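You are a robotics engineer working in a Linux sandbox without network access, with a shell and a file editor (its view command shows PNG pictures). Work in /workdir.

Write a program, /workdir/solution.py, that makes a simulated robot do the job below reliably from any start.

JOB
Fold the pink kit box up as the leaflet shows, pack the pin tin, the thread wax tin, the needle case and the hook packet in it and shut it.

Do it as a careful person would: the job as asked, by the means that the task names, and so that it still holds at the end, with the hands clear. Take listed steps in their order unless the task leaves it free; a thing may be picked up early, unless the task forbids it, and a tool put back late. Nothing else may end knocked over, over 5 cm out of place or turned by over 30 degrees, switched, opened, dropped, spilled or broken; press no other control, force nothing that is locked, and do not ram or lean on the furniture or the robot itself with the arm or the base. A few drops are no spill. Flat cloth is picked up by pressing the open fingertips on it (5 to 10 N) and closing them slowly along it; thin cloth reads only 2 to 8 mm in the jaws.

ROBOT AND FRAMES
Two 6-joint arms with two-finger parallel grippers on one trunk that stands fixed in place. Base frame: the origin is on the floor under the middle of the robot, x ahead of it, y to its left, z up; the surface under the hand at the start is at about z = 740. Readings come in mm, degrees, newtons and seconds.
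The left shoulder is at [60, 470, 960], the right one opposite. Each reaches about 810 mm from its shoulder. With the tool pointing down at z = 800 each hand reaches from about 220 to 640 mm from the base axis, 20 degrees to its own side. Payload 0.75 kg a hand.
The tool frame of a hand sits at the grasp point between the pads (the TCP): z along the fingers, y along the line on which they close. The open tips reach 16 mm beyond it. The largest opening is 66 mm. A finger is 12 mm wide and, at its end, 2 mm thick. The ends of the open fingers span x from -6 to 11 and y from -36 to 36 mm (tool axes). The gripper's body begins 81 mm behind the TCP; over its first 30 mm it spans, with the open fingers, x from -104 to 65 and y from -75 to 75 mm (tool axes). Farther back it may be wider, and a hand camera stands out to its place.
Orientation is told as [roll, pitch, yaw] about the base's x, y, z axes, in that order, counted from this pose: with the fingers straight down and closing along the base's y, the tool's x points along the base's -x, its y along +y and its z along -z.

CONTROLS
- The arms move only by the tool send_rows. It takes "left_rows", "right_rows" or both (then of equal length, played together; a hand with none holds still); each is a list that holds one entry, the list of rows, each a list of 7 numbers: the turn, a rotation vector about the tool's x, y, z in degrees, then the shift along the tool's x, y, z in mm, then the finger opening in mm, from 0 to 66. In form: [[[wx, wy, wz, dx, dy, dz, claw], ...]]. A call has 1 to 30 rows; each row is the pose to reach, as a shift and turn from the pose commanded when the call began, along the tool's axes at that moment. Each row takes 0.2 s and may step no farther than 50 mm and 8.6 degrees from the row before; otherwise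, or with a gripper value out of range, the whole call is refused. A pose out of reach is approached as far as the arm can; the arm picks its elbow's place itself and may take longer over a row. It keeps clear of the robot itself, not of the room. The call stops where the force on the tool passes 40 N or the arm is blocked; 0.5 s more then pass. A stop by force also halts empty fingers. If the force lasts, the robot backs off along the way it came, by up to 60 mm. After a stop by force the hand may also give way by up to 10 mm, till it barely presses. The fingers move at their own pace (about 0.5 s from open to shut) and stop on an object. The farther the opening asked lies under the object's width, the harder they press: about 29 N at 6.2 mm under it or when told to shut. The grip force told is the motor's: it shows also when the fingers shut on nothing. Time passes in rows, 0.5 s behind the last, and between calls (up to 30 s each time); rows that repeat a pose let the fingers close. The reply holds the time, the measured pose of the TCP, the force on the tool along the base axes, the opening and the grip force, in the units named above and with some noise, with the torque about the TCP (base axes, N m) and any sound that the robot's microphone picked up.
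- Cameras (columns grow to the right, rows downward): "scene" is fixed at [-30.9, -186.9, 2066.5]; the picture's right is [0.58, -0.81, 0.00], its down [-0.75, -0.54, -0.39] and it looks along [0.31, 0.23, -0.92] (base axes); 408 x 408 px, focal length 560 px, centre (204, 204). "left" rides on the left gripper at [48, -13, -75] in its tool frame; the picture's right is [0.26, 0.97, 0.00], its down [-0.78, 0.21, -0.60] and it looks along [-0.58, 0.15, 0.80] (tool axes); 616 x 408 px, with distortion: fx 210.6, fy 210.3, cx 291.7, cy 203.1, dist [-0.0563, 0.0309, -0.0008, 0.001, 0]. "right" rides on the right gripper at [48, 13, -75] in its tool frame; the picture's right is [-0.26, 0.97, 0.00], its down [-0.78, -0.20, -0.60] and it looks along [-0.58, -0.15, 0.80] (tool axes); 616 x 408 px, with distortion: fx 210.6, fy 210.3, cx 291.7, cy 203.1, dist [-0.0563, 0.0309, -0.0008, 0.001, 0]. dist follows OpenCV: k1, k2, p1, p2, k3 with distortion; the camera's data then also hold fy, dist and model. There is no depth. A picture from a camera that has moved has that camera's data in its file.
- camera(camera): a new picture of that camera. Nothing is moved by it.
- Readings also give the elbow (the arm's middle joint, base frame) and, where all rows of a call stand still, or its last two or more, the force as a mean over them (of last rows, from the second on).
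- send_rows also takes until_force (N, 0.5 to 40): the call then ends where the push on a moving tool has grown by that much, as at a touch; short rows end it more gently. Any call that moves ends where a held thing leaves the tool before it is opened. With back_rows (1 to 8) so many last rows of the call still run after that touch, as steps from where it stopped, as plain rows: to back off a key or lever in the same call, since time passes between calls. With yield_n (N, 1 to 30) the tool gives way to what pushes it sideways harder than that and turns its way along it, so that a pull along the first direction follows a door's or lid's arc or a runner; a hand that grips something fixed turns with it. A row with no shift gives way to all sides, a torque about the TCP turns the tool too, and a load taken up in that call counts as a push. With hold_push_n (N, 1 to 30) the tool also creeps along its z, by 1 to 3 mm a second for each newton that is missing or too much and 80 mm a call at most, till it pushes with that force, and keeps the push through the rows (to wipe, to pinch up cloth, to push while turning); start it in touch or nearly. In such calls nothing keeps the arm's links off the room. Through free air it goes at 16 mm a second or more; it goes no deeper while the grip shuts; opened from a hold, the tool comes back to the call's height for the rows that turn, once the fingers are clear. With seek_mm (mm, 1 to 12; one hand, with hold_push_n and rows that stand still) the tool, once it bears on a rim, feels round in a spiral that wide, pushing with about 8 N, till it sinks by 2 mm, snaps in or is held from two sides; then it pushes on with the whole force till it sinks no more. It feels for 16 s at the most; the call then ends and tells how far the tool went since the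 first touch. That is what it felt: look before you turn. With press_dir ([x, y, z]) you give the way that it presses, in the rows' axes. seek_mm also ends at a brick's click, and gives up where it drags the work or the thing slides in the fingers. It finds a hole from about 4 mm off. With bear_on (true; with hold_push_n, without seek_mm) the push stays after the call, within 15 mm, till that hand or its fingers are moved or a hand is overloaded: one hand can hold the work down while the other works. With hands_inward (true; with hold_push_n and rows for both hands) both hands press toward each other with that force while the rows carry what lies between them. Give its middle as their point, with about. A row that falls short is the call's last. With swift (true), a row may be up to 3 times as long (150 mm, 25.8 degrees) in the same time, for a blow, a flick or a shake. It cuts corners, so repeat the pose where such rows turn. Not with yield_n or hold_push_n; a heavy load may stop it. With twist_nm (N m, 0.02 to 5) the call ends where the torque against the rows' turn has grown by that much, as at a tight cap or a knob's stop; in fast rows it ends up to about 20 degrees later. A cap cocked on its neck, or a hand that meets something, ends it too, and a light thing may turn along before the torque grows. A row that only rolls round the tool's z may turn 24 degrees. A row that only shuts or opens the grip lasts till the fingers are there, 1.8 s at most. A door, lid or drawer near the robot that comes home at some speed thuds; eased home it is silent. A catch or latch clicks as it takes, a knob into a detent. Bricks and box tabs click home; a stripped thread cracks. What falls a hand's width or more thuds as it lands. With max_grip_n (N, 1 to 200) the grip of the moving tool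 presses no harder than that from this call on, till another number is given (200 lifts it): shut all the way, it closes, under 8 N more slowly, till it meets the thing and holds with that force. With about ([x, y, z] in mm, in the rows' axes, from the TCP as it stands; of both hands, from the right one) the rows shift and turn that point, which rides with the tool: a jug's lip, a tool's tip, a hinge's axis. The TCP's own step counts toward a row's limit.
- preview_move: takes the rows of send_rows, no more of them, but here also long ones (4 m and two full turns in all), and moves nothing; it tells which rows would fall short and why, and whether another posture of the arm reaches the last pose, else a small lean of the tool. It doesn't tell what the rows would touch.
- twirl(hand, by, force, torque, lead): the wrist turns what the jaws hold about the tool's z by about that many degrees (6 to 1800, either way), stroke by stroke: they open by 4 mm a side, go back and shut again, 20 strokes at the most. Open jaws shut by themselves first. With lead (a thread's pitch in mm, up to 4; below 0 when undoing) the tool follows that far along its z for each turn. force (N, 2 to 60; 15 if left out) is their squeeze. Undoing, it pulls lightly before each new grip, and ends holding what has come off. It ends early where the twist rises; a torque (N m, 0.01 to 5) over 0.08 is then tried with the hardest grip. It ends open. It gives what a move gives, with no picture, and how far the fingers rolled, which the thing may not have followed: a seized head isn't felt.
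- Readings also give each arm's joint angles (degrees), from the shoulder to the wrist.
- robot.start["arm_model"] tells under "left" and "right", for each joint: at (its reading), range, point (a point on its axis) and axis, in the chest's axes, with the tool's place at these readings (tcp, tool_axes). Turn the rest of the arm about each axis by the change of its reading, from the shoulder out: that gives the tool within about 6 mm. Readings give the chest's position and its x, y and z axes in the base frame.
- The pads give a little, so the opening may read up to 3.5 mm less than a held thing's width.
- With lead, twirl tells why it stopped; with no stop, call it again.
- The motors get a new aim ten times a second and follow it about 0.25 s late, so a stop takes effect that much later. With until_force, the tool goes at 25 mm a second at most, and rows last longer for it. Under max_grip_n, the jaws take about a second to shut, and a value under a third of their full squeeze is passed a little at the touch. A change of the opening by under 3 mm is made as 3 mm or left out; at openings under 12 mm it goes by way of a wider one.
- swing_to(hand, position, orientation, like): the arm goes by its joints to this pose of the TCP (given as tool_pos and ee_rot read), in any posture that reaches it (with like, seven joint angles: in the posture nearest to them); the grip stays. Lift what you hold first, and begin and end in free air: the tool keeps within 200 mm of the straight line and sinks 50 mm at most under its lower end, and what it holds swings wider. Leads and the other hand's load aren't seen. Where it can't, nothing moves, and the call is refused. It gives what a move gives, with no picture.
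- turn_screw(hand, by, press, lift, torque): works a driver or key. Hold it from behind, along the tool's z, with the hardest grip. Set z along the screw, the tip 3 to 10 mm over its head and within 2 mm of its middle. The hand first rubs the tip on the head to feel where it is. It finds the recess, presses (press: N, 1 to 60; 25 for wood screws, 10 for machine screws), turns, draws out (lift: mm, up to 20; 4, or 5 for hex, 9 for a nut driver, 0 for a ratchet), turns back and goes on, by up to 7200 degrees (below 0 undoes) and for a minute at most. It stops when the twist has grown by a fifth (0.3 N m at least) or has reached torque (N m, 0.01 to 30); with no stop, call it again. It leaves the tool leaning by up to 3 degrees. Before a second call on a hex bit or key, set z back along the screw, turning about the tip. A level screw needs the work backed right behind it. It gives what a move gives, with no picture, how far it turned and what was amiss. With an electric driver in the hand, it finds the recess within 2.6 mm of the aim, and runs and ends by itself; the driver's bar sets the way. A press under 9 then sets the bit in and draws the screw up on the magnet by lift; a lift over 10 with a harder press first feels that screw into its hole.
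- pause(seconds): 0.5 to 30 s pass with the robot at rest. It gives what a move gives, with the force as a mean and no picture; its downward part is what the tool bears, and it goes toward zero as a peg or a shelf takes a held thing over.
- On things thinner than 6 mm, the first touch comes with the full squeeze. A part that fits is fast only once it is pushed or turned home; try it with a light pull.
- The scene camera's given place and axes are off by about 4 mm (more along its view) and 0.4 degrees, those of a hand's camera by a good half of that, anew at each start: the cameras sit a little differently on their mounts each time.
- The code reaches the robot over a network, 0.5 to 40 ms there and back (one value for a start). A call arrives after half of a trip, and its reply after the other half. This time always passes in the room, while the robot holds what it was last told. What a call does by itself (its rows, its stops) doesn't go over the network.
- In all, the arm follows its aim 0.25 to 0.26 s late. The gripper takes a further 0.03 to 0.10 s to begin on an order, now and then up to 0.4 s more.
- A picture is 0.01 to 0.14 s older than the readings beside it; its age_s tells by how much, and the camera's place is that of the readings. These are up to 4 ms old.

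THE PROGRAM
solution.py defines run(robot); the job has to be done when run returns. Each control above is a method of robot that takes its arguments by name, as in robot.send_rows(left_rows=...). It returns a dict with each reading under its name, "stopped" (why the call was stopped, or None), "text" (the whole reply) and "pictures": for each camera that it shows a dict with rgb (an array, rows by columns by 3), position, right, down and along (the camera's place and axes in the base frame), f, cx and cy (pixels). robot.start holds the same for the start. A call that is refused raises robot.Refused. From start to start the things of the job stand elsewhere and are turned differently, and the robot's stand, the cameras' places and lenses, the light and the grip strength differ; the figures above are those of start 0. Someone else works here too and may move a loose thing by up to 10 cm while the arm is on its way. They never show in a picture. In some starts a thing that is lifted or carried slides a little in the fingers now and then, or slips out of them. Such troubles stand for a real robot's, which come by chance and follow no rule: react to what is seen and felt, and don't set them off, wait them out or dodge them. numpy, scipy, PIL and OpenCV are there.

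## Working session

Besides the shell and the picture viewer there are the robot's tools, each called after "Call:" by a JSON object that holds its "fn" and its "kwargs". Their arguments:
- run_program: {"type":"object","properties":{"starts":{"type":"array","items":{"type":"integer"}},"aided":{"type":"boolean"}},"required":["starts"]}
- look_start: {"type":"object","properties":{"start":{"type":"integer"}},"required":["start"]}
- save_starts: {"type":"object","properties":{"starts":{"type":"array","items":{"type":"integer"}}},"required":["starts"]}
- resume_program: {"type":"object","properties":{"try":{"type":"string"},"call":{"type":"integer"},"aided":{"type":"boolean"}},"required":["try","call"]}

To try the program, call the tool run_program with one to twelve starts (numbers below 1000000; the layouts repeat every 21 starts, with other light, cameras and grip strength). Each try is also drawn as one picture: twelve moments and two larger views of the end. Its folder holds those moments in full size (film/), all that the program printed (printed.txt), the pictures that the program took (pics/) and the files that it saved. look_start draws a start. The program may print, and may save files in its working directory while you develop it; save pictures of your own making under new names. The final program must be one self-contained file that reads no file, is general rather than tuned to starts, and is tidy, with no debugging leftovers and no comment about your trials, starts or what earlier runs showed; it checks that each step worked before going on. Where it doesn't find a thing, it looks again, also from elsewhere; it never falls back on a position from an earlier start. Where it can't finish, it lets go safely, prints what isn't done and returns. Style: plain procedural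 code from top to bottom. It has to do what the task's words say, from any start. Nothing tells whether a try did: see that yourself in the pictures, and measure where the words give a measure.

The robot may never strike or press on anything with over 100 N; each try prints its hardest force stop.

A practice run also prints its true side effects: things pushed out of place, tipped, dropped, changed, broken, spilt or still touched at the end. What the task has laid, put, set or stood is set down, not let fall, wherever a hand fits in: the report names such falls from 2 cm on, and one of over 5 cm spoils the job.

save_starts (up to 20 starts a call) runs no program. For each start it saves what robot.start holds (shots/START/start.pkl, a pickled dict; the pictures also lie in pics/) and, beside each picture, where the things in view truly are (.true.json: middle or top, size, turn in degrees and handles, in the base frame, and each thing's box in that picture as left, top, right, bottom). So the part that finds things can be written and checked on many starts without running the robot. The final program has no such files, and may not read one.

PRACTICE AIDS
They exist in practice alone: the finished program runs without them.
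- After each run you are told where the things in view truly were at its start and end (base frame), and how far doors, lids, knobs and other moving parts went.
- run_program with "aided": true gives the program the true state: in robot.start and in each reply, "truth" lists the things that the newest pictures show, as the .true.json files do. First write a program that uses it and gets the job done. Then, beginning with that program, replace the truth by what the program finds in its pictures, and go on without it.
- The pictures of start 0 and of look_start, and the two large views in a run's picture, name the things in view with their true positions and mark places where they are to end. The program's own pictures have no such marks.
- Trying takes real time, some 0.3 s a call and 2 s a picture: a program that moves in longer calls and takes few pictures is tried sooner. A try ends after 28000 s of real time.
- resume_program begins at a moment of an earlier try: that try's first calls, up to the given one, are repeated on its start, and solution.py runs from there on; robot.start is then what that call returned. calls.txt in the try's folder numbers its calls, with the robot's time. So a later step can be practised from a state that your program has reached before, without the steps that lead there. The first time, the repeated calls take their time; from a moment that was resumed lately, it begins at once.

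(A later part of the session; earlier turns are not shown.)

Call:
{"fn": "run_program", "kwargs": {"starts": [2131,2141,2142,2143,2144,2145,2146,2147,2148,2149,2150,2151], "aided": false}}

```text
start 2131: the program ran to its end; ended at 1163 s after 635 calls; force stops 1, the hardest at 40 N; side effects: none; picture: runs/118_start2131/film.png
truly, at the start (base frame, mm): pink kit box middle [377.0, -125.0, 741.0], turned -6.0 degrees; pin tin middle [533.0, 330.0, 757.0], turned -84.0 degrees; pink kit box inside top [377.0, -123.0, 743.0], turned -6.0 degrees; thread wax tin middle [542.0, 251.0, 757.0], turned -84.0 degrees; needle case middle [463.0, 282.0, 757.0], turned -80.0 degrees; hook packet middle [391.0, 274.0, 757.0], turned -89.0 degrees; pink kit box back wall middle [386.0, -29.0, 741.0], turned to -0.0 degrees (shut 90.0, open 0.0); pink kit box left back ear middle [266.0, -18.0, 741.0], turned to 0.0 degrees (shut 90.0, open 0.0); pink kit box lid middle [395.0, 61.0, 741.0], turned to 0.0 degrees (shut 90.0, open 0.0); pink kit box left lid wing middle [286.0, 75.0, 741.0], turned to 0.0 degrees (shut 90.0, open 0.0); pink kit box left side middle [257.0, -113.0, 741.0], turned to 0.0 degrees (shut 90.0, open 0.0); pink kit box right back ear middle [506.0, -42.0, 741.0], turned to 0.0 degrees (shut 90.0, open 0.0); pink kit box right lid wing middle [505.0, 53.0, 741.0], turned to 0.0 degrees (shut 90.0, open 0.0); pink kit box lid flap middle [404.0, 146.0, 741.0], turned to 0.0 degrees (shut 90.0, open 0.0); pink kit box right side middle [497.0, -136.0, 741.0], turned to 0.0 degrees (shut 90.0, open 0.0); pink kit box front wall middle [367.0, -220.0, 741.0], turned to -0.0 degrees (shut 90.0, open 0.0)
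truly, at the end (base frame, mm): pink kit box middle [364.0, 30.0, 741.0], turned -121.0 degrees; pink kit box inside top [366.0, 29.0, 743.0], turned -121.0 degrees; needle case middle [409.0, 47.0, 752.0], turned -120.0 degrees; hook packet middle [365.0, -21.0, 752.0], turned -121.0 degrees; notions board middle [468.0, 283.0, 744.0], turned -84.0 degrees; pink kit box wall top middle [305.0, 65.0, 790.0], turned to 87.4 degrees (shut 90.0, open 0.0); pink kit box left side middle [413.0, 113.0, 766.0], turned to 89.7 degrees (shut 90.0, open 0.0); pink kit box left lid wing middle [414.0, 106.0, 771.0], turned to 92.8 degrees (shut 90.0, open 0.0); pink kit box front wall middle [302.0, 67.0, 766.0], turned to 89.4 degrees (shut 90.0, open 0.0); pink kit box lid flap middle [312.0, 61.0, 770.0], turned to 87.0 degrees (shut 90.0, open 0.0); pink kit box inner wall middle [308.0, 63.0, 766.0], turned to 91.7 degrees (shut 90.0, open 0.0); pink kit box right lid wing middle [321.0, -50.0, 771.0], turned to 93.3 degrees (shut 90.0, open 0.0); pink kit box right side middle [315.0, -53.0, 766.0], turned to 89.6 degrees (shut 90.0, open 0.0); pink kit box right back ear middle [387.0, -65.0, 766.0], turned to 89.4 degrees (shut 90.0, open 0.0); pink kit box lid middle [370.0, 27.0, 789.0], turned to 92.6 degrees (shut 90.0, open 0.0); pink kit box left back ear middle [458.0, 55.0, 766.0], turned to 89.4 degrees (shut 90.0, open 0.0)
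truly, parts that move: pink kit box back wall turns from 90 (shut) to 0 (open) degrees: -0 at the start, -1.2 to 90.6 on the way, 87.4 at the end; pink kit box left back ear turns from 90 (shut) to 0 (open) degrees: 0 at the start, -12.7 to 147.7 on the way, 89.4 at the end; pink kit box lid turns from 90 (shut) to 0 (open) degrees: 0 at the start, -0.4 to 92.7 on the way, 92.6 at the end; pink kit box left lid wing turns from 90 (shut) to 0 (open) degrees: 0 at the start, 0 to 160.1 on the way, 92.8 at the end; pink kit box left side turns from 90 (shut) to 0 (open) degrees: 0 at the start, 0 to 140.6 on the way, 89.7 at the end; pink kit box right back ear turns from 90 (shut) to 0 (open) degrees: 0 at the start, -3.9 to 142.3 on the way, 89.4 at the end; pink kit box right lid wing turns from 90 (shut) to 0 (open) degrees: 0 at the start, 0 to 161.1 on the way, 93.3 at the end; pink kit box lid flap turns from 90 (shut) to 0 (open) degrees: 0 at the start, 0 to 126.7 on the way, 87 at the end
Trying again to fold the lid's flap in: stopped in row 21 (right hand): the force on the tool passed its limit at 40 N (the readings are from after the stop); the commanded pose is now the measured one.
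The box is folded, packed and shut.

start 2141: the program ran to its end; ended at 1036 s after 553 calls; force stops 0; side effects: none; picture: runs/118_start2141/film.png
truly, at the start (base frame, mm): pink kit box middle [435.0, -79.0, 741.0], turned 0.0 degrees; pin tin middle [537.0, 334.0, 757.0], turned -98.0 degrees; pink kit box inside top [435.0, -78.0, 743.0], turned 0.0 degrees; thread wax tin middle [525.0, 254.0, 757.0], turned -98.0 degrees; needle case middle [457.0, 305.0, 757.0], turned -94.0 degrees; hook packet middle [384.0, 315.0, 757.0], turned -103.0 degrees; pink kit box left side middle [315.0, -79.0, 741.0], turned to 0.0 degrees (shut 90.0, open 0.0); pink kit box left back ear middle [315.0, 16.0, 741.0], turned to 0.0 degrees (shut 90.0, open 0.0); pink kit box back wall middle [435.0, 16.0, 741.0], turned to -0.0 degrees (shut 90.0, open 0.0); pink kit box left lid wing middle [326.0, 110.0, 741.0], turned to 0.0 degrees (shut 90.0, open 0.0); pink kit box left front ear middle [315.0, -177.0, 741.0], turned to -0.0 degrees (shut 90.0, open 0.0); pink kit box lid middle [436.0, 107.0, 741.0], turned to 0.0 degrees (shut 90.0, open 0.0); pink kit box front wall middle [435.0, -175.0, 741.0], turned to -0.0 degrees (shut 90.0, open 0.0); pink kit box wall top middle [435.0, -203.0, 741.0], turned to -0.0 degrees (shut 90.0, open 0.0); notions board middle [462.0, 304.0, 744.0], turned -98.0 degrees; pink kit box right side middle [556.0, -80.0, 741.0], turned to 0.0 degrees (shut 90.0, open 0.0)
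truly, at the end (base frame, mm): pink kit box middle [374.0, 38.0, 741.0], turned -121.0 degrees; pink kit box inside top [376.0, 37.0, 743.0], turned -121.0 degrees; needle case middle [420.0, 54.0, 752.0], turned -122.0 degrees; hook packet middle [373.0, -12.0, 752.0], turned -122.0 degrees; notions board middle [462.0, 304.0, 744.0], turned -98.0 degrees; pink kit box wall top middle [316.0, 74.0, 790.0], turned to 82.0 degrees (shut 90.0, open 0.0); pink kit box left side middle [424.0, 121.0, 766.0], turned to 90.4 degrees (shut 90.0, open 0.0); pink kit box left lid wing middle [425.0, 113.0, 769.0], turned to 97.1 degrees (shut 90.0, open 0.0); pink kit box front wall middle [313.0, 76.0, 766.0], turned to 89.5 degrees (shut 90.0, open 0.0); pink kit box inner wall middle [319.0, 72.0, 767.0], turned to 97.1 degrees (shut 90.0, open 0.0); pink kit box lid flap middle [323.0, 69.0, 765.0], turned to 85.3 degrees (shut 90.0, open 0.0); pink kit box right side middle [324.0, -44.0, 766.0], turned to 90.0 degrees (shut 90.0, open 0.0); pink kit box right lid wing middle [331.0, -42.0, 769.0], turned to 92.2 degrees (shut 90.0, open 0.0); pink kit box right back ear middle [397.0, -57.0, 765.0], turned to 89.4 degrees (shut 90.0, open 0.0); pink kit box lid middle [380.0, 35.0, 787.0], turned to 94.5 degrees (shut 90.0, open 0.0); pink kit box left back ear middle [469.0, 62.0, 765.0], turned to 89.4 degrees (shut 90.0, open 0.0)
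truly, parts that move: pink kit box left side turns from 90 (shut) to 0 (open) degrees: 0 at the start, 0 to 142.3 on the way, 90.4 at the end; pink kit box left back ear turns from 90 (shut) to 0 (open) degrees: 0 at the start, -17 to 144.5 on the way, 89.4 at the end; pink kit box back wall turns from 90 (shut) to 0 (open) degrees: -0 at the start, -3.2 to 90.7 on the way, 87.5 at the end; pink kit box left lid wing turns from 90 (shut) to 0 (open) degrees: 0 at the start, 0 to 167 on the way, 97.1 at the end; pink kit box left front ear turns from 90 (shut) to 0 (open) degrees: -0 at the start, -17 to 141.4 on the way, 89.6 at the end; pink kit box lid turns from 90 (shut) to 0 (open) degrees: 0 at the start, -0.3 to 94.5 on the way, 94.5 at the end; pink kit box front wall turns from 90 (shut) to 0 (open) degrees: -0 at the start, -0.1 to 90.6 on the way, 89.5 at the end; pink kit box wall top turns from 90 (shut) to 0 (open) degrees: -0 at the start, -0.6 to 82.6 on the way, 82 at the end
The box is folded, packed and shut.

start 2142: the program ran to its end; ended at 1112 s after 600 calls; force stops 0; side effects: none; picture: runs/118_start2142/film.png
truly, at the start (base frame, mm): pink kit box middle [385.0, -101.0, 741.0], turned 22.0 degrees; pin tin middle [511.0, 339.0, 757.0], turned -87.0 degrees; pink kit box inside top [384.0, -99.0, 743.0], turned 22.0 degrees; thread wax tin middle [516.0, 259.0, 757.0], turned -87.0 degrees; needle case middle [439.0, 295.0, 757.0], turned -83.0 degrees; hook packet middle [366.0, 290.0, 757.0], turned -92.0 degrees; pink kit box back wall middle [349.0, -12.0, 741.0], turned to -0.0 degrees (shut 90.0, open 0.0); pink kit box left back ear middle [237.0, -58.0, 741.0], turned to 0.0 degrees (shut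 90.0, open 0.0); pink kit box lid middle [315.0, 72.0, 741.0], turned to 0.0 degrees (shut 90.0, open 0.0); pink kit box left side middle [273.0, -146.0, 741.0], turned to 0.0 degrees (shut 90.0, open 0.0); pink kit box right back ear middle [460.0, 33.0, 741.0], turned to 0.0 degrees (shut 90.0, open 0.0); pink kit box right side middle [497.0, -55.0, 741.0], turned to 0.0 degrees (shut 90.0, open 0.0); pink kit box left lid wing middle [211.0, 33.0, 741.0], turned to 0.0 degrees (shut 90.0, open 0.0); pink kit box front wall middle [421.0, -189.0, 741.0], turned to -0.0 degrees (shut 90.0, open 0.0); notions board middle [444.0, 295.0, 744.0], turned -87.0 degrees; pink kit box right lid wing middle [415.0, 116.0, 741.0], turned to 0.0 degrees (shut 90.0, open 0.0)
truly, at the end (base frame, mm): pink kit box middle [364.0, 34.0, 741.0], turned -121.0 degrees; pink kit box inside top [366.0, 33.0, 743.0], turned -121.0 degrees; needle case middle [407.0, 49.0, 752.0], turned -122.0 degrees; hook packet middle [360.0, -21.0, 752.0], turned -121.0 degrees; notions board middle [444.0, 295.0, 744.0], turned -87.0 degrees; pink kit box wall top middle [306.0, 69.0, 790.0], turned to 87.2 degrees (shut 90.0, open 0.0); pink kit box left side middle [414.0, 116.0, 766.0], turned to 91.6 degrees (shut 90.0, open 0.0); pink kit box left lid wing middle [415.0, 108.0, 770.0], turned to 97.0 degrees (shut 90.0, open 0.0); pink kit box front wall middle [303.0, 71.0, 766.0], turned to 89.4 degrees (shut 90.0, open 0.0); pink kit box inner wall middle [309.0, 67.0, 766.0], turned to 91.9 degrees (shut 90.0, open 0.0); pink kit box lid flap middle [313.0, 65.0, 767.0], turned to 85.8 degrees (shut 90.0, open 0.0); pink kit box right side middle [314.0, -49.0, 766.0], turned to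 89.6 degrees (shut 90.0, open 0.0); pink kit box right lid wing middle [321.0, -47.0, 770.0], turned to 93.1 degrees (shut 90.0, open 0.0); pink kit box right back ear middle [387.0, -61.0, 766.0], turned to 89.4 degrees (shut 90.0, open 0.0); pink kit box lid middle [370.0, 30.0, 788.0], turned to 93.9 degrees (shut 90.0, open 0.0); pink kit box left back ear middle [458.0, 57.0, 765.0], turned to 89.5 degrees (shut 90.0, open 0.0)
truly, parts that move: pink kit box back wall turns from 90 (shut) to 0 (open) degrees: -0 at the start, -1.4 to 90.6 on the way, 87.5 at the end; pink kit box left back ear turns from 90 (shut) to 0 (open) degrees: 0 at the start, -13.1 to 148.1 on the way, 89.5 at the end; pink kit box lid turns from 90 (shut) to 0 (open) degrees: 0 at the start, -0.3 to 94.3 on the way, 93.9 at the end; pink kit box left side turns from 90 (shut) to 0 (open) degrees: 0 at the start, 0 to 140.8 on the way, 91.6 at the end; pink kit box right back ear turns from 90 (shut) to 0 (open) degrees: 0 at the start, -7.8 to 142.4 on the way, 89.4 at the end; pink kit box right side turns from 90 (shut) to 0 (open) degrees: 0 at the start, 0 to 138.3 on the way, 89.6 at the end; pink kit box left lid wing turns from 90 (shut) to 0 (open) degrees: 0 at the start, 0 to 166.9 on the way, 97 at the end; pink kit box front wall turns from 90 (shut) to 0 (open) degrees: -0 at the start, -0.1 to 90.7 on the way, 89.4 at the end
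The box is folded, packed and shut.

start 2143: the program ran to its end; ended at 1101 s after 571 calls; force stops 0; side effects: none; picture: runs/118_start2143/film.png
truly, at the start (base frame, mm): pink kit box middle [359.0, -128.0, 741.0], turned 3.0 degrees; pin tin middle [521.0, 308.0, 757.0], turned -95.0 degrees; pink kit box inside top [359.0, -126.0, 743.0], turned 3.0 degrees; thread wax tin middle [514.0, 228.0, 757.0], turned -95.0 degrees; needle case middle [443.0, 274.0, 757.0], turned -91.0 degrees; hook packet middle [370.0, 281.0, 757.0], turned -100.0 degrees; pink kit box back wall middle [354.0, -32.0, 741.0], turned to -0.0 degrees (shut 90.0, open 0.0); pink kit box left back ear middle [234.0, -39.0, 741.0], turned to 0.0 degrees (shut 90.0, open 0.0); pink kit box left side middle [239.0, -134.0, 741.0], turned to 0.0 degrees (shut 90.0, open 0.0); pink kit box lid middle [349.0, 58.0, 741.0], turned to 0.0 degrees (shut 90.0, open 0.0); pink kit box right back ear middle [474.0, -26.0, 741.0], turned to 0.0 degrees (shut 90.0, open 0.0); pink kit box front wall middle [364.0, -223.0, 741.0], turned to -0.0 degrees (shut 90.0, open 0.0); pink kit box right side middle [480.0, -121.0, 741.0], turned to 0.0 degrees (shut 90.0, open 0.0); pink kit box left lid wing middle [239.0, 55.0, 741.0], turned to 0.0 degrees (shut 90.0, open 0.0); notions board middle [448.0, 274.0, 744.0], turned -95.0 degrees; pink kit box wall top middle [366.0, -251.0, 741.0], turned to -0.0 degrees (shut 90.0, open 0.0)
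truly, at the end (base frame, mm): pink kit box middle [364.0, 31.0, 741.0], turned -121.0 degrees; pink kit box inside top [366.0, 30.0, 743.0], turned -121.0 degrees; needle case middle [408.0, 48.0, 752.0], turned -121.0 degrees; hook packet middle [362.0, -23.0, 752.0], turned -121.0 degrees; notions board middle [448.0, 274.0, 744.0], turned -95.0 degrees; pink kit box wall top middle [305.0, 66.0, 790.0], turned to 86.9 degrees (shut 90.0, open 0.0); pink kit box left side middle [414.0, 113.0, 766.0], turned to 90.8 degrees (shut 90.0, open 0.0); pink kit box left lid wing middle [415.0, 106.0, 770.0], turned to 94.6 degrees (shut 90.0, open 0.0); pink kit box front wall middle [303.0, 68.0, 766.0], turned to 89.4 degrees (shut 90.0, open 0.0); pink kit box inner wall middle [309.0, 64.0, 766.0], turned to 92.2 degrees (shut 90.0, open 0.0); pink kit box lid flap middle [313.0, 62.0, 767.0], turned to 85.8 degrees (shut 90.0, open 0.0); pink kit box right side middle [314.0, -52.0, 766.0], turned to 89.6 degrees (shut 90.0, open 0.0); pink kit box right lid wing middle [321.0, -50.0, 770.0], turned to 92.6 degrees (shut 90.0, open 0.0); pink kit box right back ear middle [387.0, -64.0, 766.0], turned to 89.4 degrees (shut 90.0, open 0.0); pink kit box lid middle [370.0, 27.0, 788.0], turned to 93.8 degrees (shut 90.0, open 0.0); pink kit box left back ear middle [458.0, 55.0, 765.0], turned to 89.5 degrees (shut 90.0, open 0.0)
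truly, parts that move: pink kit box back wall turns from 90 (shut) to 0 (open) degrees: -0 at the start, -1.6 to 90.6 on the way, 87.5 at the end; pink kit box left back ear turns from 90 (shut) to 0 (open) degrees: 0 at the start, -14.2 to 146.4 on the way, 89.5 at the end; pink kit box left side turns from 90 (shut) to 0 (open) degrees: 0 at the start, 0 to 141.3 on the way, 90.8 at the end; pink kit box lid turns from 90 (shut) to 0 (open) degrees: 0 at the start, -0.1 to 93.8 on the way, 93.8 at the end; pink kit box right back ear turns from 90 (shut) to 0 (open) degrees: 0 at the start, -3.8 to 139 on the way, 89.4 at the end; pink kit box front wall turns from 90 (shut) to 0 (open) degrees: -0 at the start, -0.1 to 90.7 on the way, 89.4 at the end; pink kit box right side turns from 90 (shut) to 0 (open) degrees: 0 at the start, 0 to 136.4 on the way, 89.6 at the end; pink kit box left lid wing turns from 90 (shut) to 0 (open) degrees: 0 at the start, 0 to 163.4 on the way, 94.6 at the end
Trying again to fold the lid's flap in: it does not hold.
Trying again to pack the thread wax tin: the thread wax tin is not where it was expected.
The box is folded, packed and shut.

start 2144: the program ran to its end; ended at 1110 s after 597 calls; force stops 0; side effects: none; picture: runs/118_start2144/film.png
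truly, at the start (base frame, mm): pink kit box middle [396.0, -115.0, 741.0], turned -163.0 degrees; pin tin middle [516.0, 344.0, 757.0], turned -71.0 degrees; pink kit box inside top [397.0, -116.0, 743.0], turned -163.0 degrees; thread wax tin middle [542.0, 268.0, 757.0], turned -71.0 degrees; needle case middle [458.0, 282.0, 757.0], turned -67.0 degrees; hook packet middle [389.0, 258.0, 757.0], turned -76.0 degrees; pink kit box right front ear middle [252.0, -57.0, 741.0], turned to -0.0 degrees (shut 90.0, open 0.0); pink kit box front wall middle [368.0, -23.0, 741.0], turned to -0.0 degrees (shut 90.0, open 0.0); pink kit box right side middle [281.0, -150.0, 741.0], turned to 0.0 degrees (shut 90.0, open 0.0); pink kit box wall top middle [360.0, 3.0, 741.0], turned to -0.0 degrees (shut 90.0, open 0.0); pink kit box inner wall middle [352.0, 29.0, 741.0], turned to -0.0 degrees (shut 90.0, open 0.0); notions board middle [462.0, 283.0, 744.0], turned -71.0 degrees; pink kit box right back ear middle [309.0, -241.0, 741.0], turned to 0.0 degrees (shut 90.0, open 0.0); pink kit box back wall middle [424.0, -206.0, 741.0], turned to -0.0 degrees (shut 90.0, open 0.0); pink kit box left front ear middle [482.0, 14.0, 741.0], turned to -0.0 degrees (shut 90.0, open 0.0); pink kit box left side middle [511.0, -79.0, 741.0], turned to 0.0 degrees (shut 90.0, open 0.0)
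truly, at the end (base frame, mm): pink kit box middle [364.0, 37.0, 741.0], turned -121.0 degrees; pink kit box inside top [366.0, 36.0, 743.0], turned -121.0 degrees; needle case middle [410.0, 56.0, 752.0], turned -122.0 degrees; hook packet middle [365.0, -15.0, 752.0], turned -120.0 degrees; notions board middle [462.0, 283.0, 744.0], turned -71.0 degrees; pink kit box wall top middle [305.0, 72.0, 790.0], turned to 88.5 degrees (shut 90.0, open 0.0); pink kit box left side middle [413.0, 120.0, 766.0], turned to 90.9 degrees (shut 90.0, open 0.0); pink kit box left lid wing middle [414.0, 113.0, 769.0], turned to 93.7 degrees (shut 90.0, open 0.0); pink kit box front wall middle [302.0, 74.0, 766.0], turned to 89.4 degrees (shut 90.0, open 0.0); pink kit box inner wall middle [308.0, 70.0, 766.0], turned to 90.6 degrees (shut 90.0, open 0.0); pink kit box lid flap middle [312.0, 68.0, 766.0], turned to 85.5 degrees (shut 90.0, open 0.0); pink kit box right lid wing middle [322.0, -44.0, 769.0], turned to 92.2 degrees (shut 90.0, open 0.0); pink kit box right side middle [315.0, -46.0, 766.0], turned to 91.0 degrees (shut 90.0, open 0.0); pink kit box right back ear middle [388.0, -57.0, 765.0], turned to 89.5 degrees (shut 90.0, open 0.0); pink kit box lid middle [370.0, 33.0, 788.0], turned to 94.2 degrees (shut 90.0, open 0.0); pink kit box left back ear middle [458.0, 62.0, 765.0], turned to 89.5 degrees (shut 90.0, open 0.0)
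truly, parts that move: pink kit box right front ear turns from 90 (shut) to 0 (open) degrees: -0 at the start, -13.7 to 141.9 on the way, 89.6 at the end; pink kit box front wall turns from 90 (shut) to 0 (open) degrees: -0 at the start, -2 to 90.7 on the way, 89.4 at the end; pink kit box right side turns from 90 (shut) to 0 (open) degrees: 0 at the start, 0 to 141.1 on the way, 91 at the end; pink kit box wall top turns from 90 (shut) to 0 (open) degrees: -0 at the start, -0 to 90 on the way, 88.5 at the end; pink kit box inner wall turns from 90 (shut) to 0 (open) degrees: -0 at the start, -0 to 139.8 on the way, 90.6 at the end; pink kit box right back ear turns from 90 (shut) to 0 (open) degrees: 0 at the start, -13.7 to 152.5 on the way, 89.5 at the end; pink kit box back wall turns from 90 (shut) to 0 (open) degrees: -0 at the start, -0.7 to 90.6 on the way, 87.5 at the end; pink kit box left front ear turns from 90 (shut) to 0 (open) degrees: -0 at the start, -8 to 141 on the way, 89.6 at the end
The box is folded, packed and shut.

start 2145: the program ran to its end; ended at 1041 s after 551 calls; force stops 0; side effects: none; picture: runs/118_start2145/film.png
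truly, at the start (base frame, mm): pink kit box middle [457.0, -120.0, 741.0], turned -1.0 degrees; pin tin middle [508.0, 326.0, 757.0], turned -84.0 degrees; pink kit box inside top [457.0, -118.0, 743.0], turned -1.0 degrees; thread wax tin middle [516.0, 247.0, 757.0], turned -84.0 degrees; needle case middle [437.0, 279.0, 757.0], turned -80.0 degrees; hook packet middle [365.0, 271.0, 757.0], turned -89.0 degrees; pink kit box left back ear middle [338.0, -23.0, 741.0], turned to 0.0 degrees (shut 90.0, open 0.0); pink kit box left side middle [337.0, -118.0, 741.0], turned to 0.0 degrees (shut 90.0, open 0.0); pink kit box left lid wing middle [350.0, 71.0, 741.0], turned to 0.0 degrees (shut 90.0, open 0.0); pink kit box back wall middle [459.0, -24.0, 741.0], turned to -0.0 degrees (shut 90.0, open 0.0); pink kit box lid middle [460.0, 67.0, 741.0], turned to 0.0 degrees (shut 90.0, open 0.0); notions board middle [442.0, 279.0, 744.0], turned -84.0 degrees; pink kit box left front ear middle [336.0, -215.0, 741.0], turned to -0.0 degrees (shut 90.0, open 0.0); pink kit box lid flap middle [461.0, 153.0, 741.0], turned to 0.0 degrees (shut 90.0, open 0.0); pink kit box front wall middle [456.0, -215.0, 741.0], turned to -0.0 degrees (shut 90.0, open 0.0); pink kit box right back ear middle [579.0, -26.0, 741.0], turned to 0.0 degrees (shut 90.0, open 0.0)
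truly, at the end (base frame, mm): pink kit box middle [371.0, 33.0, 741.0], turned -121.0 degrees; pink kit box inside top [372.0, 32.0, 743.0], turned -121.0 degrees; needle case middle [414.0, 51.0, 752.0], turned -123.0 degrees; hook packet middle [370.0, -19.0, 752.0], turned -121.0 degrees; notions board middle [442.0, 279.0, 744.0], turned -84.0 degrees; pink kit box wall top middle [312.0, 68.0, 790.0], turned to 89.3 degrees (shut 90.0, open 0.0); pink kit box left side middle [421.0, 115.0, 766.0], turned to 90.6 degrees (shut 90.0, open 0.0); pink kit box left lid wing middle [421.0, 109.0, 771.0], turned to 93.9 degrees (shut 90.0, open 0.0); pink kit box front wall middle [309.0, 70.0, 766.0], turned to 89.4 degrees (shut 90.0, open 0.0); pink kit box lid flap middle [319.0, 64.0, 770.0], turned to 87.0 degrees (shut 90.0, open 0.0); pink kit box inner wall middle [316.0, 66.0, 766.0], turned to 89.8 degrees (shut 90.0, open 0.0); pink kit box right lid wing middle [328.0, -47.0, 771.0], turned to 93.6 degrees (shut 90.0, open 0.0); pink kit box right side middle [321.0, -50.0, 766.0], turned to 89.5 degrees (shut 90.0, open 0.0); pink kit box right back ear middle [394.0, -62.0, 766.0], turned to 89.4 degrees (shut 90.0, open 0.0); pink kit box lid middle [377.0, 29.0, 790.0], turned to 92.6 degrees (shut 90.0, open 0.0); pink kit box left back ear middle [465.0, 57.0, 765.0], turned to 89.4 degrees (shut 90.0, open 0.0)
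truly, parts that move: pink kit box left back ear turns from 90 (shut) to 0 (open) degrees: 0 at the start, -19.9 to 146.4 on the way, 89.4 at the end; pink kit box left side turns from 90 (shut) to 0 (open) degrees: 0 at the start, 0 to 143.4 on the way, 90.6 at the end; pink kit box left lid wing turns from 90 (shut) to 0 (open) degrees: 0 at the start, 0 to 161.2 on the way, 93.9 at the end; pink kit box back wall turns from 90 (shut) to 0 (open) degrees: -0 at the start, -1.7 to 90.6 on the way, 87.4 at the end; pink kit box lid turns from 90 (shut) to 0 (open) degrees: 0 at the start, -0.4 to 92.6 on the way, 92.6 at the end; pink kit box left front ear turns from 90 (shut) to 0 (open) degrees: -0 at the start, -20 to 141.9 on the way, 89.6 at the end; pink kit box lid flap turns from 90 (shut) to 0 (open) degrees: 0 at the start, 0 to 125.3 on the way, 87 at the end; pink kit box front wall turns from 90 (shut) to 0 (open) degrees: -0 at the start, -0.1 to 90.7 on the way, 89.4 at the end
The box is folded, packed and shut.

start 2146: the program ran to its end; ended at 1160 s after 602 calls; force stops 0; side effects: none; picture: runs/118_start2146/film.png
truly, at the start (base frame, mm): pink kit box middle [392.0, -108.0, 741.0], turned -177.0 degrees; pin tin middle [544.0, 319.0, 757.0], turned -87.0 degrees; pink kit box inside top [392.0, -109.0, 743.0], turned -177.0 degrees; thread wax tin middle [548.0, 239.0, 757.0], turned -87.0 degrees; needle case middle [471.0, 275.0, 757.0], turned -83.0 degrees; hook packet middle [398.0, 271.0, 757.0], turned -92.0 degrees; pink kit box front wall middle [386.0, -12.0, 741.0], turned to -0.0 degrees (shut 90.0, open 0.0); pink kit box wall top middle [385.0, 15.0, 741.0], turned to -0.0 degrees (shut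 90.0, open 0.0); pink kit box inner wall middle [383.0, 42.0, 741.0], turned to -0.0 degrees (shut 90.0, open 0.0); pink kit box right front ear middle [266.0, -17.0, 741.0], turned to -0.0 degrees (shut 90.0, open 0.0); pink kit box right side middle [271.0, -115.0, 741.0], turned to 0.0 degrees (shut 90.0, open 0.0); pink kit box left front ear middle [507.0, -4.0, 741.0], turned to -0.0 degrees (shut 90.0, open 0.0); pink kit box left side middle [512.0, -101.0, 741.0], turned to 0.0 degrees (shut 90.0, open 0.0); pink kit box back wall middle [397.0, -203.0, 741.0], turned to -0.0 degrees (shut 90.0, open 0.0); notions board middle [476.0, 275.0, 744.0], turned -87.0 degrees; pink kit box right back ear middle [277.0, -210.0, 741.0], turned to 0.0 degrees (shut 90.0, open 0.0)
truly, at the end (base frame, mm): pink kit box middle [369.0, 37.0, 741.0], turned -122.0 degrees; pink kit box inside top [371.0, 36.0, 743.0], turned -122.0 degrees; needle case middle [413.0, 51.0, 752.0], turned -123.0 degrees; hook packet middle [371.0, -14.0, 752.0], turned -122.0 degrees; notions board middle [476.0, 275.0, 744.0], turned -87.0 degrees; pink kit box wall top middle [311.0, 73.0, 790.0], turned to 80.1 degrees (shut 90.0, open 0.0); pink kit box left side middle [420.0, 118.0, 766.0], turned to 91.4 degrees (shut 90.0, open 0.0); pink kit box left lid wing middle [421.0, 111.0, 768.0], turned to 93.4 degrees (shut 90.0, open 0.0); pink kit box front wall middle [308.0, 75.0, 766.0], turned to 89.5 degrees (shut 90.0, open 0.0); pink kit box inner wall middle [314.0, 71.0, 767.0], turned to 98.9 degrees (shut 90.0, open 0.0); pink kit box lid flap middle [318.0, 69.0, 764.0], turned to 84.9 degrees (shut 90.0, open 0.0); pink kit box right side middle [318.0, -45.0, 766.0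], turned to 90.7 degrees (shut 90.0, open 0.0); pink kit box right lid wing middle [325.0, -43.0, 768.0], turned to 94.0 degrees (shut 90.0, open 0.0); pink kit box right back ear middle [391.0, -58.0, 765.0], turned to 89.5 degrees (shut 90.0, open 0.0); pink kit box lid middle [375.0, 33.0, 787.0], turned to 94.9 degrees (shut 90.0, open 0.0); pink kit box left back ear middle [464.0, 59.0, 765.0], turned to 89.5 degrees (shut 90.0, open 0.0)
truly, parts that move: pink kit box front wall turns from 90 (shut) to 0 (open) degrees: -0 at the start, -3.3 to 90.6 on the way, 89.5 at the end; pink kit box wall top turns from 90 (shut) to 0 (open) degrees: -0 at the start, -0.4 to 83.1 on the way, 80.1 at the end; pink kit box inner wall turns from 90 (shut) to 0 (open) degrees: -0 at the start, -0 to 139.5 on the way, 98.9 at the end; pink kit box right front ear turns from 90 (shut) to 0 (open) degrees: -0 at the start, -11.3 to 140.9 on the way, 89.6 at the end; pink kit box right side turns from 90 (shut) to 0 (open) degrees: 0 at the start, 0 to 139.9 on the way, 90.7 at the end; pink kit box left front ear turns from 90 (shut) to 0 (open) degrees: -0 at the start, -3.7 to 141.4 on the way, 89.6 at the end; pink kit box left side turns from 90 (shut) to 0 (open) degrees: 0 at the start, 0 to 136.3 on the way, 91.4 at the end; pink kit box back wall turns from 90 (shut) to 0 (open) degrees: -0 at the start, -1.5 to 90.8 on the way, 87.5 at the end
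Trying again to fold the right front ear in: the arm fell short.
Trying again to pack the hook packet: the hook packet is not where it was expected.
The box is folded, packed and shut.

start 2147: the program ran to its end; ended at 1091 s after 591 calls; force stops 0; side effects: none; picture: runs/118_start2147/film.png
truly, at the start (base frame, mm): pink kit box middle [356.0, -58.0, 741.0], turned 23.0 degrees; pin tin middle [505.0, 375.0, 757.0], turned -86.0 degrees; pink kit box inside top [355.0, -56.0, 743.0], turned 23.0 degrees; thread wax tin middle [511.0, 296.0, 757.0], turned -86.0 degrees; needle case middle [434.0, 330.0, 757.0], turned -82.0 degrees; hook packet middle [361.0, 324.0, 757.0], turned -91.0 degrees; pink kit box back wall middle [319.0, 31.0, 741.0], turned to -0.0 degrees (shut 90.0, open 0.0); pink kit box left back ear middle [208.0, -16.0, 741.0], turned to 0.0 degrees (shut 90.0, open 0.0); pink kit box lid middle [284.0, 114.0, 741.0], turned to -0.0 degrees (shut 90.0, open 0.0); pink kit box left side middle [245.0, -104.0, 741.0], turned to 0.0 degrees (shut 90.0, open 0.0); pink kit box left lid wing middle [181.0, 74.0, 741.0], turned to 0.0 degrees (shut 90.0, open 0.0); pink kit box right back ear middle [430.0, 76.0, 741.0], turned to 0.0 degrees (shut 90.0, open 0.0); pink kit box right lid wing middle [384.0, 159.0, 741.0], turned to 0.0 degrees (shut 90.0, open 0.0); pink kit box right side middle [467.0, -11.0, 741.0], turned to 0.0 degrees (shut 90.0, open 0.0); pink kit box lid flap middle [251.0, 193.0, 741.0], turned to 0.0 degrees (shut 90.0, open 0.0); pink kit box front wall middle [393.0, -146.0, 741.0], turned to -0.0 degrees (shut 90.0, open 0.0)
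truly, at the end (base frame, mm): pink kit box middle [370.0, 35.0, 741.0], turned -120.0 degrees; pink kit box inside top [371.0, 34.0, 743.0], turned -120.0 degrees; needle case middle [413.0, 53.0, 752.0], turned -122.0 degrees; hook packet middle [370.0, -16.0, 752.0], turned -120.0 degrees; notions board middle [439.0, 330.0, 744.0], turned -86.0 degrees; pink kit box wall top middle [311.0, 70.0, 790.0], turned to 87.4 degrees (shut 90.0, open 0.0); pink kit box left side middle [419.0, 118.0, 766.0], turned to 91.0 degrees (shut 90.0, open 0.0); pink kit box left lid wing middle [420.0, 111.0, 770.0], turned to 95.6 degrees (shut 90.0, open 0.0); pink kit box front wall middle [308.0, 72.0, 766.0], turned to 89.4 degrees (shut 90.0, open 0.0); pink kit box inner wall middle [314.0, 68.0, 766.0], turned to 91.7 degrees (shut 90.0, open 0.0); pink kit box lid flap middle [318.0, 66.0, 766.0], turned to 85.6 degrees (shut 90.0, open 0.0); pink kit box right side middle [321.0, -48.0, 766.0], turned to 89.9 degrees (shut 90.0, open 0.0); pink kit box right lid wing middle [328.0, -45.0, 770.0], turned to 95.6 degrees (shut 90.0, open 0.0); pink kit box right back ear middle [394.0, -59.0, 765.0], turned to 89.4 degrees (shut 90.0, open 0.0); pink kit box lid middle [376.0, 32.0, 788.0], turned to 94.1 degrees (shut 90.0, open 0.0); pink kit box left back ear middle [464.0, 60.0, 765.0], turned to 89.5 degrees (shut 90.0, open 0.0)
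truly, parts that move: pink kit box back wall turns from 90 (shut) to 0 (open) degrees: -0 at the start, -0.8 to 90.6 on the way, 87.5 at the end; pink kit box left back ear turns from 90 (shut) to 0 (open) degrees: 0 at the start, -14.5 to 147.9 on the way, 89.5 at the end; pink kit box lid turns from 90 (shut) to 0 (open) degrees: -0 at the start, -0.2 to 94.1 on the way, 94.1 at the end; pink kit box left side turns from 90 (shut) to 0 (open) degrees: 0 at the start, 0 to 141.5 on the way, 91 at the end; pink kit box left lid wing turns from 90 (shut) to 0 (open) degrees: 0 at the start, 0 to 164.8 on the way, 95.6 at the end; pink kit box right back ear turns from 90 (shut) to 0 (open) degrees: 0 at the start, -3.1 to 144.5 on the way, 89.4 at the end; pink kit box right lid wing turns from 90 (shut) to 0 (open) degrees: 0 at the start, 0 to 165.1 on the way, 95.6 at the end; pink kit box right side turns from 90 (shut) to 0 (open) degrees: 0 at the start, 0 to 136 on the way, 89.9 at the end
The box is folded, packed and shut.

start 2148: the program ran to its end; ended at 1200 s after 644 calls; force stops 1, the hardest at 40 N; side effects: none; picture: runs/118_start2148/film.png
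truly, at the start (base frame, mm): pink kit box middle [346.0, -118.0, 741.0], turned 162.0 degrees; pin tin middle [533.0, 315.0, 757.0], turned -92.0 degrees; pink kit box inside top [346.0, -120.0, 743.0], turned 162.0 degrees; thread wax tin middle [531.0, 235.0, 757.0], turned -92.0 degrees; needle case middle [457.0, 277.0, 757.0], turned -88.0 degrees; hook packet middle [384.0, 279.0, 757.0], turned -97.0 degrees; pink kit box right side middle [232.0, -80.0, 741.0], turned to -0.0 degrees (shut 90.0, open 0.0); pink kit box right front ear middle [262.0, 12.0, 741.0], turned to -0.0 degrees (shut 90.0, open 0.0); pink kit box front wall middle [376.0, -27.0, 741.0], turned to -0.0 degrees (shut 90.0, open 0.0); pink kit box wall top middle [385.0, -1.0, 741.0], turned to -0.0 degrees (shut 90.0, open 0.0); pink kit box right back ear middle [202.0, -171.0, 741.0], turned to 0.0 degrees (shut 90.0, open 0.0); pink kit box inner wall middle [393.0, 24.0, 741.0], turned to -0.0 degrees (shut 90.0, open 0.0); pink kit box back wall middle [316.0, -209.0, 741.0], turned to -0.0 degrees (shut 90.0, open 0.0); pink kit box left side middle [461.0, -156.0, 741.0], turned to 0.0 degrees (shut 90.0, open 0.0); pink kit box left front ear middle [491.0, -64.0, 741.0], turned to -0.0 degrees (shut 90.0, open 0.0); notions board middle [462.0, 277.0, 744.0], turned -92.0 degrees
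truly, at the end (base frame, mm): pink kit box middle [374.0, 35.0, 741.0], turned -122.0 degrees; pink kit box inside top [375.0, 34.0, 743.0], turned -122.0 degrees; needle case middle [418.0, 50.0, 752.0], turned -122.0 degrees; hook packet middle [374.0, -22.0, 752.0], turned -120.0 degrees; notions board middle [462.0, 277.0, 744.0], turned -92.0 degrees; pink kit box wall top middle [315.0, 71.0, 790.0], turned to 87.7 degrees (shut 90.0, open 0.0); pink kit box left side middle [424.0, 116.0, 766.0], turned to 91.6 degrees (shut 90.0, open 0.0); pink kit box left lid wing middle [425.0, 109.0, 771.0], turned to 96.6 degrees (shut 90.0, open 0.0); pink kit box front wall middle [313.0, 73.0, 766.0], turned to 89.4 degrees (shut 90.0, open 0.0); pink kit box inner wall middle [319.0, 69.0, 766.0], turned to 91.5 degrees (shut 90.0, open 0.0); pink kit box lid flap middle [322.0, 66.0, 768.0], turned to 86.5 degrees (shut 90.0, open 0.0); pink kit box right lid wing middle [329.0, -46.0, 771.0], turned to 89.8 degrees (shut 90.0, open 0.0); pink kit box right side middle [323.0, -47.0, 766.0], turned to 91.5 degrees (shut 90.0, open 0.0); pink kit box right back ear middle [396.0, -60.0, 765.0], turned to 89.5 degrees (shut 90.0, open 0.0); pink kit box lid middle [380.0, 31.0, 789.0], turned to 93.1 degrees (shut 90.0, open 0.0); pink kit box left back ear middle [468.0, 57.0, 765.0], turned to 89.5 degrees (shut 90.0, open 0.0)
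truly, parts that move: pink kit box right side turns from 90 (shut) to 0 (open) degrees: -0 at the start, -0 to 142.7 on the way, 91.5 at the end; pink kit box right front ear turns from 90 (shut) to 0 (open) degrees: -0 at the start, -18.1 to 141.3 on the way, 89.6 at the end; pink kit box front wall turns from 90 (shut) to 0 (open) degrees: -0 at the start, -3.4 to 90.8 on the way, 89.4 at the end; pink kit box wall top turns from 90 (shut) to 0 (open) degrees: -0 at the start, -0 to 89.1 on the way, 87.7 at the end; pink kit box right back ear turns from 90 (shut) to 0 (open) degrees: 0 at the start, -18.1 to 152.7 on the way, 89.5 at the end; pink kit box inner wall turns from 90 (shut) to 0 (open) degrees: -0 at the start, -0 to 136.5 on the way, 91.5 at the end; pink kit box back wall turns from 90 (shut) to 0 (open) degrees: -0 at the start, -1.1 to 91.2 on the way, 87.4 at the end; pink kit box left side turns from 90 (shut) to 0 (open) degrees: 0 at the start, 0 to 135.5 on the way, 91.6 at the end
Trying again to fold the right side up: stopped in row 3 (right hand): the force on the tool passed its limit at 40 N (the readings are from after the stop); the commanded pose is now the measured one.
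The box is folded, packed and shut.

start 2149: the program ran to its end; ended at 1081 s after 583 calls; force stops 0; side effects: none; picture: runs/118_start2149/film.png
truly, at the start (base frame, mm): pink kit box middle [377.0, -102.0, 741.0], turned 12.0 degrees; pin tin middle [528.0, 326.0, 757.0], turned -95.0 degrees; pink kit box inside top [377.0, -100.0, 743.0], turned 12.0 degrees; thread wax tin middle [520.0, 246.0, 757.0], turned -95.0 degrees; needle case middle [449.0, 293.0, 757.0], turned -91.0 degrees; hook packet middle [377.0, 299.0, 757.0], turned -100.0 degrees; pink kit box left back ear middle [239.0, -34.0, 741.0], turned to 0.0 degrees (shut 90.0, open 0.0); pink kit box back wall middle [357.0, -8.0, 741.0], turned to -0.0 degrees (shut 90.0, open 0.0); pink kit box left side middle [259.0, -128.0, 741.0], turned to 0.0 degrees (shut 90.0, open 0.0); pink kit box left lid wing middle [229.0, 60.0, 741.0], turned to 0.0 degrees (shut 90.0, open 0.0); pink kit box lid middle [338.0, 80.0, 741.0], turned to 0.0 degrees (shut 90.0, open 0.0); pink kit box right back ear middle [475.0, 17.0, 741.0], turned to 0.0 degrees (shut 90.0, open 0.0); pink kit box lid flap middle [319.0, 164.0, 741.0], turned to 0.0 degrees (shut 90.0, open 0.0); pink kit box left front ear middle [280.0, -223.0, 741.0], turned to -0.0 degrees (shut 90.0, open 0.0); pink kit box front wall middle [397.0, -196.0, 741.0], turned to -0.0 degrees (shut 90.0, open 0.0); pink kit box right lid wing middle [445.0, 106.0, 741.0], turned to 0.0 degrees (shut 90.0, open 0.0)
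truly, at the end (base frame, mm): pink kit box middle [374.0, 36.0, 741.0], turned -121.0 degrees; pink kit box inside top [376.0, 35.0, 743.0], turned -121.0 degrees; needle case middle [417.0, 51.0, 752.0], turned -121.0 degrees; hook packet middle [371.0, -17.0, 752.0], turned -120.0 degrees; notions board middle [454.0, 292.0, 744.0], turned -95.0 degrees; pink kit box wall top middle [315.0, 71.0, 790.0], turned to 88.2 degrees (shut 90.0, open 0.0); pink kit box left side middle [423.0, 119.0, 766.0], turned to 90.8 degrees (shut 90.0, open 0.0); pink kit box left lid wing middle [424.0, 111.0, 768.0], turned to 94.9 degrees (shut 90.0, open 0.0); pink kit box front wall middle [312.0, 72.0, 766.0], turned to 89.4 degrees (shut 90.0, open 0.0); pink kit box inner wall middle [318.0, 69.0, 766.0], turned to 90.9 degrees (shut 90.0, open 0.0); pink kit box lid flap middle [322.0, 66.0, 764.0], turned to 84.7 degrees (shut 90.0, open 0.0); pink kit box right side middle [325.0, -47.0, 766.0], turned to 89.7 degrees (shut 90.0, open 0.0); pink kit box right lid wing middle [332.0, -45.0, 768.0], turned to 92.9 degrees (shut 90.0, open 0.0); pink kit box right back ear middle [398.0, -59.0, 766.0], turned to 89.4 degrees (shut 90.0, open 0.0); pink kit box lid middle [380.0, 32.0, 786.0], turned to 95.0 degrees (shut 90.0, open 0.0); pink kit box left back ear middle [468.0, 60.0, 765.0], turned to 89.5 degrees (shut 90.0, open 0.0)
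truly, parts that move: pink kit box left back ear turns from 90 (shut) to 0 (open) degrees: 0 at the start, -17.6 to 144 on the way, 89.5 at the end; pink kit box back wall turns from 90 (shut) to 0 (open) degrees: -0 at the start, -4.1 to 90.6 on the way, 87.6 at the end; pink kit box left side turns from 90 (shut) to 0 (open) degrees: 0 at the start, 0 to 142.5 on the way, 90.8 at the end; pink kit box left lid wing turns from 90 (shut) to 0 (open) degrees: 0 at the start, 0 to 163.6 on the way, 94.9 at the end; pink kit box lid turns from 90 (shut) to 0 (open) degrees: 0 at the start, -0.2 to 95 on the way, 95 at the end; pink kit box right back ear turns from 90 (shut) to 0 (open) degrees: 0 at the start, -7.4 to 143.7 on the way, 89.4 at the end; pink kit box lid flap turns from 90 (shut) to 0 (open) degrees: 0 at the start, 0 to 122.1 on the way, 84.7 at the end; pink kit box left front ear turns from 90 (shut) to 0 (open) degrees: -0 at the start, -17.7 to 142 on the way, 89.6 at the end
The box is folded, packed and shut.

start 2150: the program ran to its end; ended at 1167 s after 627 calls; force stops 0; side effects: none; picture: runs/118_start2150/film.png
truly, at the start (base frame, mm): pink kit box middle [436.0, -94.0, 741.0], turned -12.0 degrees; pin tin middle [511.0, 331.0, 757.0], turned -89.0 degrees; pink kit box inside top [437.0, -92.0, 743.0], turned -12.0 degrees; thread wax tin middle [513.0, 251.0, 757.0], turned -89.0 degrees; needle case middle [437.0, 289.0, 757.0], turned -85.0 degrees; hook packet middle [364.0, 287.0, 757.0], turned -94.0 degrees; pink kit box left side middle [318.0, -70.0, 741.0], turned to 0.0 degrees (shut 90.0, open 0.0); pink kit box left back ear middle [338.0, 23.0, 741.0], turned to 0.0 degrees (shut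 90.0, open 0.0); pink kit box left front ear middle [299.0, -165.0, 741.0], turned to -0.0 degrees (shut 90.0, open 0.0); pink kit box front wall middle [417.0, -188.0, 741.0], turned to -0.0 degrees (shut 90.0, open 0.0); pink kit box back wall middle [456.0, 0.0, 741.0], turned to -0.0 degrees (shut 90.0, open 0.0); pink kit box wall top middle [412.0, -215.0, 741.0], turned to -0.0 degrees (shut 90.0, open 0.0); notions board middle [442.0, 289.0, 744.0], turned -89.0 degrees; pink kit box inner wall middle [406.0, -241.0, 741.0], turned to 0.0 degrees (shut 90.0, open 0.0); pink kit box left lid wing middle [367.0, 113.0, 741.0], turned to 0.0 degrees (shut 90.0, open 0.0); pink kit box lid middle [474.0, 88.0, 741.0], turned to 0.0 degrees (shut 90.0, open 0.0)
truly, at the end (base frame, mm): pink kit box middle [369.0, 32.0, 741.0], turned -121.0 degrees; pink kit box inside top [371.0, 31.0, 743.0], turned -121.0 degrees; needle case middle [413.0, 47.0, 752.0], turned -120.0 degrees; hook packet middle [375.0, -9.0, 762.0], turned -120.0 degrees; notions board middle [442.0, 289.0, 744.0], turned -89.0 degrees; pink kit box wall top middle [311.0, 67.0, 790.0], turned to 88.4 degrees (shut 90.0, open 0.0); pink kit box left side middle [419.0, 114.0, 766.0], turned to 91.6 degrees (shut 90.0, open 0.0); pink kit box left lid wing middle [419.0, 106.0, 770.0], turned to 98.2 degrees (shut 90.0, open 0.0); pink kit box front wall middle [308.0, 69.0, 766.0], turned to 89.4 degrees (shut 90.0, open 0.0); pink kit box inner wall middle [314.0, 65.0, 766.0], turned to 90.7 degrees (shut 90.0, open 0.0); pink kit box lid flap middle [318.0, 63.0, 767.0], turned to 86.0 degrees (shut 90.0, open 0.0); pink kit box right side middle [319.0, -51.0, 766.0], turned to 89.6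 degrees (shut 90.0, open 0.0); pink kit box right lid wing middle [326.0, -48.0, 770.0], turned to 96.2 degrees (shut 90.0, open 0.0); pink kit box right back ear middle [392.0, -63.0, 766.0], turned to 89.4 degrees (shut 90.0, open 0.0); pink kit box lid middle [375.0, 28.0, 788.0], turned to 93.6 degrees (shut 90.0, open 0.0); pink kit box left back ear middle [463.0, 55.0, 765.0], turned to 89.5 degrees (shut 90.0, open 0.0)
truly, parts that move: pink kit box left side turns from 90 (shut) to 0 (open) degrees: 0 at the start, 0 to 143.9 on the way, 91.6 at the end; pink kit box left back ear turns from 90 (shut) to 0 (open) degrees: 0 at the start, -21.5 to 148.7 on the way, 89.5 at the end; pink kit box left front ear turns from 90 (shut) to 0 (open) degrees: -0 at the start, -21.5 to 141.7 on the way, 89.6 at the end; pink kit box front wall turns from 90 (shut) to 0 (open) degrees: -0 at the start, -0.1 to 90.7 on the way, 89.4 at the end; pink kit box back wall turns from 90 (shut) to 0 (open) degrees: -0 at the start, -0.7 to 90.6 on the way, 87.5 at the end; pink kit box wall top turns from 90 (shut) to 0 (open) degrees: -0 at the start, -0 to 89.9 on the way, 88.4 at the end; pink kit box inner wall turns from 90 (shut) to 0 (open) degrees: 0 at the start, 0 to 139 on the way, 90.7 at the end; pink kit box left lid wing turns from 90 (shut) to 0 (open) degrees: 0 at the start, 0 to 168.3 on the way, 98.2 at the end
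Trying again to fold the left side up: the arm fell short.
The box is folded, packed and shut.

start 2151: the program ran to its end; ended at 1104 s after 597 calls; force stops 0; side effects: none; picture: runs/118_start2151/film.png
truly, at the start (base frame, mm): pink kit box middle [448.0, -71.0, 741.0], turned 0.0 degrees; pin tin middle [528.0, 374.0, 757.0], turned -88.0 degrees; pink kit box inside top [448.0, -69.0, 743.0], turned 0.0 degrees; thread wax tin middle [532.0, 294.0, 757.0], turned -88.0 degrees; needle case middle [455.0, 331.0, 757.0], turned -84.0 degrees; hook packet middle [382.0, 328.0, 757.0], turned -93.0 degrees; pink kit box left side middle [328.0, -71.0, 741.0], turned to 0.0 degrees (shut 90.0, open 0.0); pink kit box left back ear middle [328.0, 25.0, 741.0], turned to 0.0 degrees (shut 90.0, open 0.0); pink kit box back wall middle [449.0, 25.0, 741.0], turned to -0.0 degrees (shut 90.0, open 0.0); pink kit box left front ear middle [328.0, -168.0, 741.0], turned to -0.0 degrees (shut 90.0, open 0.0); pink kit box front wall middle [448.0, -167.0, 741.0], turned to -0.0 degrees (shut 90.0, open 0.0); notions board middle [460.0, 331.0, 744.0], turned -88.0 degrees; pink kit box left lid wing middle [339.0, 119.0, 741.0], turned to 0.0 degrees (shut 90.0, open 0.0); pink kit box wall top middle [448.0, -194.0, 741.0], turned to -0.0 degrees (shut 90.0, open 0.0); pink kit box lid middle [449.0, 115.0, 741.0], turned to 0.0 degrees (shut 90.0, open 0.0); pink kit box inner wall middle [448.0, -221.0, 741.0], turned to 0.0 degrees (shut 90.0, open 0.0)
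truly, at the end (base frame, mm): pink kit box middle [376.0, 39.0, 741.0], turned -120.0 degrees; pink kit box inside top [378.0, 38.0, 743.0], turned -120.0 degrees; needle case middle [420.0, 54.0, 752.0], turned -119.0 degrees; hook packet middle [376.0, -12.0, 752.0], turned -121.0 degrees; notions board middle [460.0, 331.0, 744.0], turned -88.0 degrees; pink kit box wall top middle [317.0, 74.0, 790.0], turned to 88.8 degrees (shut 90.0, open 0.0); pink kit box left side middle [425.0, 122.0, 766.0], turned to 90.8 degrees (shut 90.0, open 0.0); pink kit box left lid wing middle [426.0, 114.0, 770.0], turned to 98.0 degrees (shut 90.0, open 0.0); pink kit box front wall middle [314.0, 75.0, 766.0], turned to 89.4 degrees (shut 90.0, open 0.0); pink kit box inner wall middle [321.0, 72.0, 766.0], turned to 90.3 degrees (shut 90.0, open 0.0); pink kit box lid flap middle [324.0, 70.0, 766.0], turned to 85.6 degrees (shut 90.0, open 0.0); pink kit box right side middle [328.0, -44.0, 766.0], turned to 89.6 degrees (shut 90.0, open 0.0); pink kit box right lid wing middle [335.0, -41.0, 769.0], turned to 94.9 degrees (shut 90.0, open 0.0); pink kit box right back ear middle [400.0, -56.0, 766.0], turned to 89.4 degrees (shut 90.0, open 0.0); pink kit box lid middle [382.0, 36.0, 788.0], turned to 94.1 degrees (shut 90.0, open 0.0); pink kit box left back ear middle [470.0, 64.0, 765.0], turned to 89.5 degrees (shut 90.0, open 0.0)
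truly, parts that move: pink kit box left side turns from 90 (shut) to 0 (open) degrees: 0 at the start, 0 to 141.3 on the way, 90.8 at the end; pink kit box left back ear turns from 90 (shut) to 0 (open) degrees: 0 at the start, -14.1 to 147.6 on the way, 89.5 at the end; pink kit box back wall turns from 90 (shut) to 0 (open) degrees: -0 at the start, -1.1 to 90.6 on the way, 87.5 at the end; pink kit box left front ear turns from 90 (shut) to 0 (open) degrees: -0 at the start, -14.2 to 142 on the way, 89.6 at the end; pink kit box front wall turns from 90 (shut) to 0 (open) degrees: -0 at the start, -0.1 to 90.7 on the way, 89.4 at the end; pink kit box left lid wing turns from 90 (shut) to 0 (open) degrees: 0 at the start, 0 to 168.6 on the way, 98 at the end; pink kit box wall top turns from 90 (shut) to 0 (open) degrees: -0 at the start, -0 to 90.4 on the way, 88.8 at the end; pink kit box lid turns from 90 (shut) to 0 (open) degrees: 0 at the start, -0.1 to 94.1 on the way, 94.1 at the end
Trying again to pack the pin tin: stopped in row 6 (left hand): the held thing left the tool; the commanded pose is now the measured one.
The box is folded, packed and shut.
```

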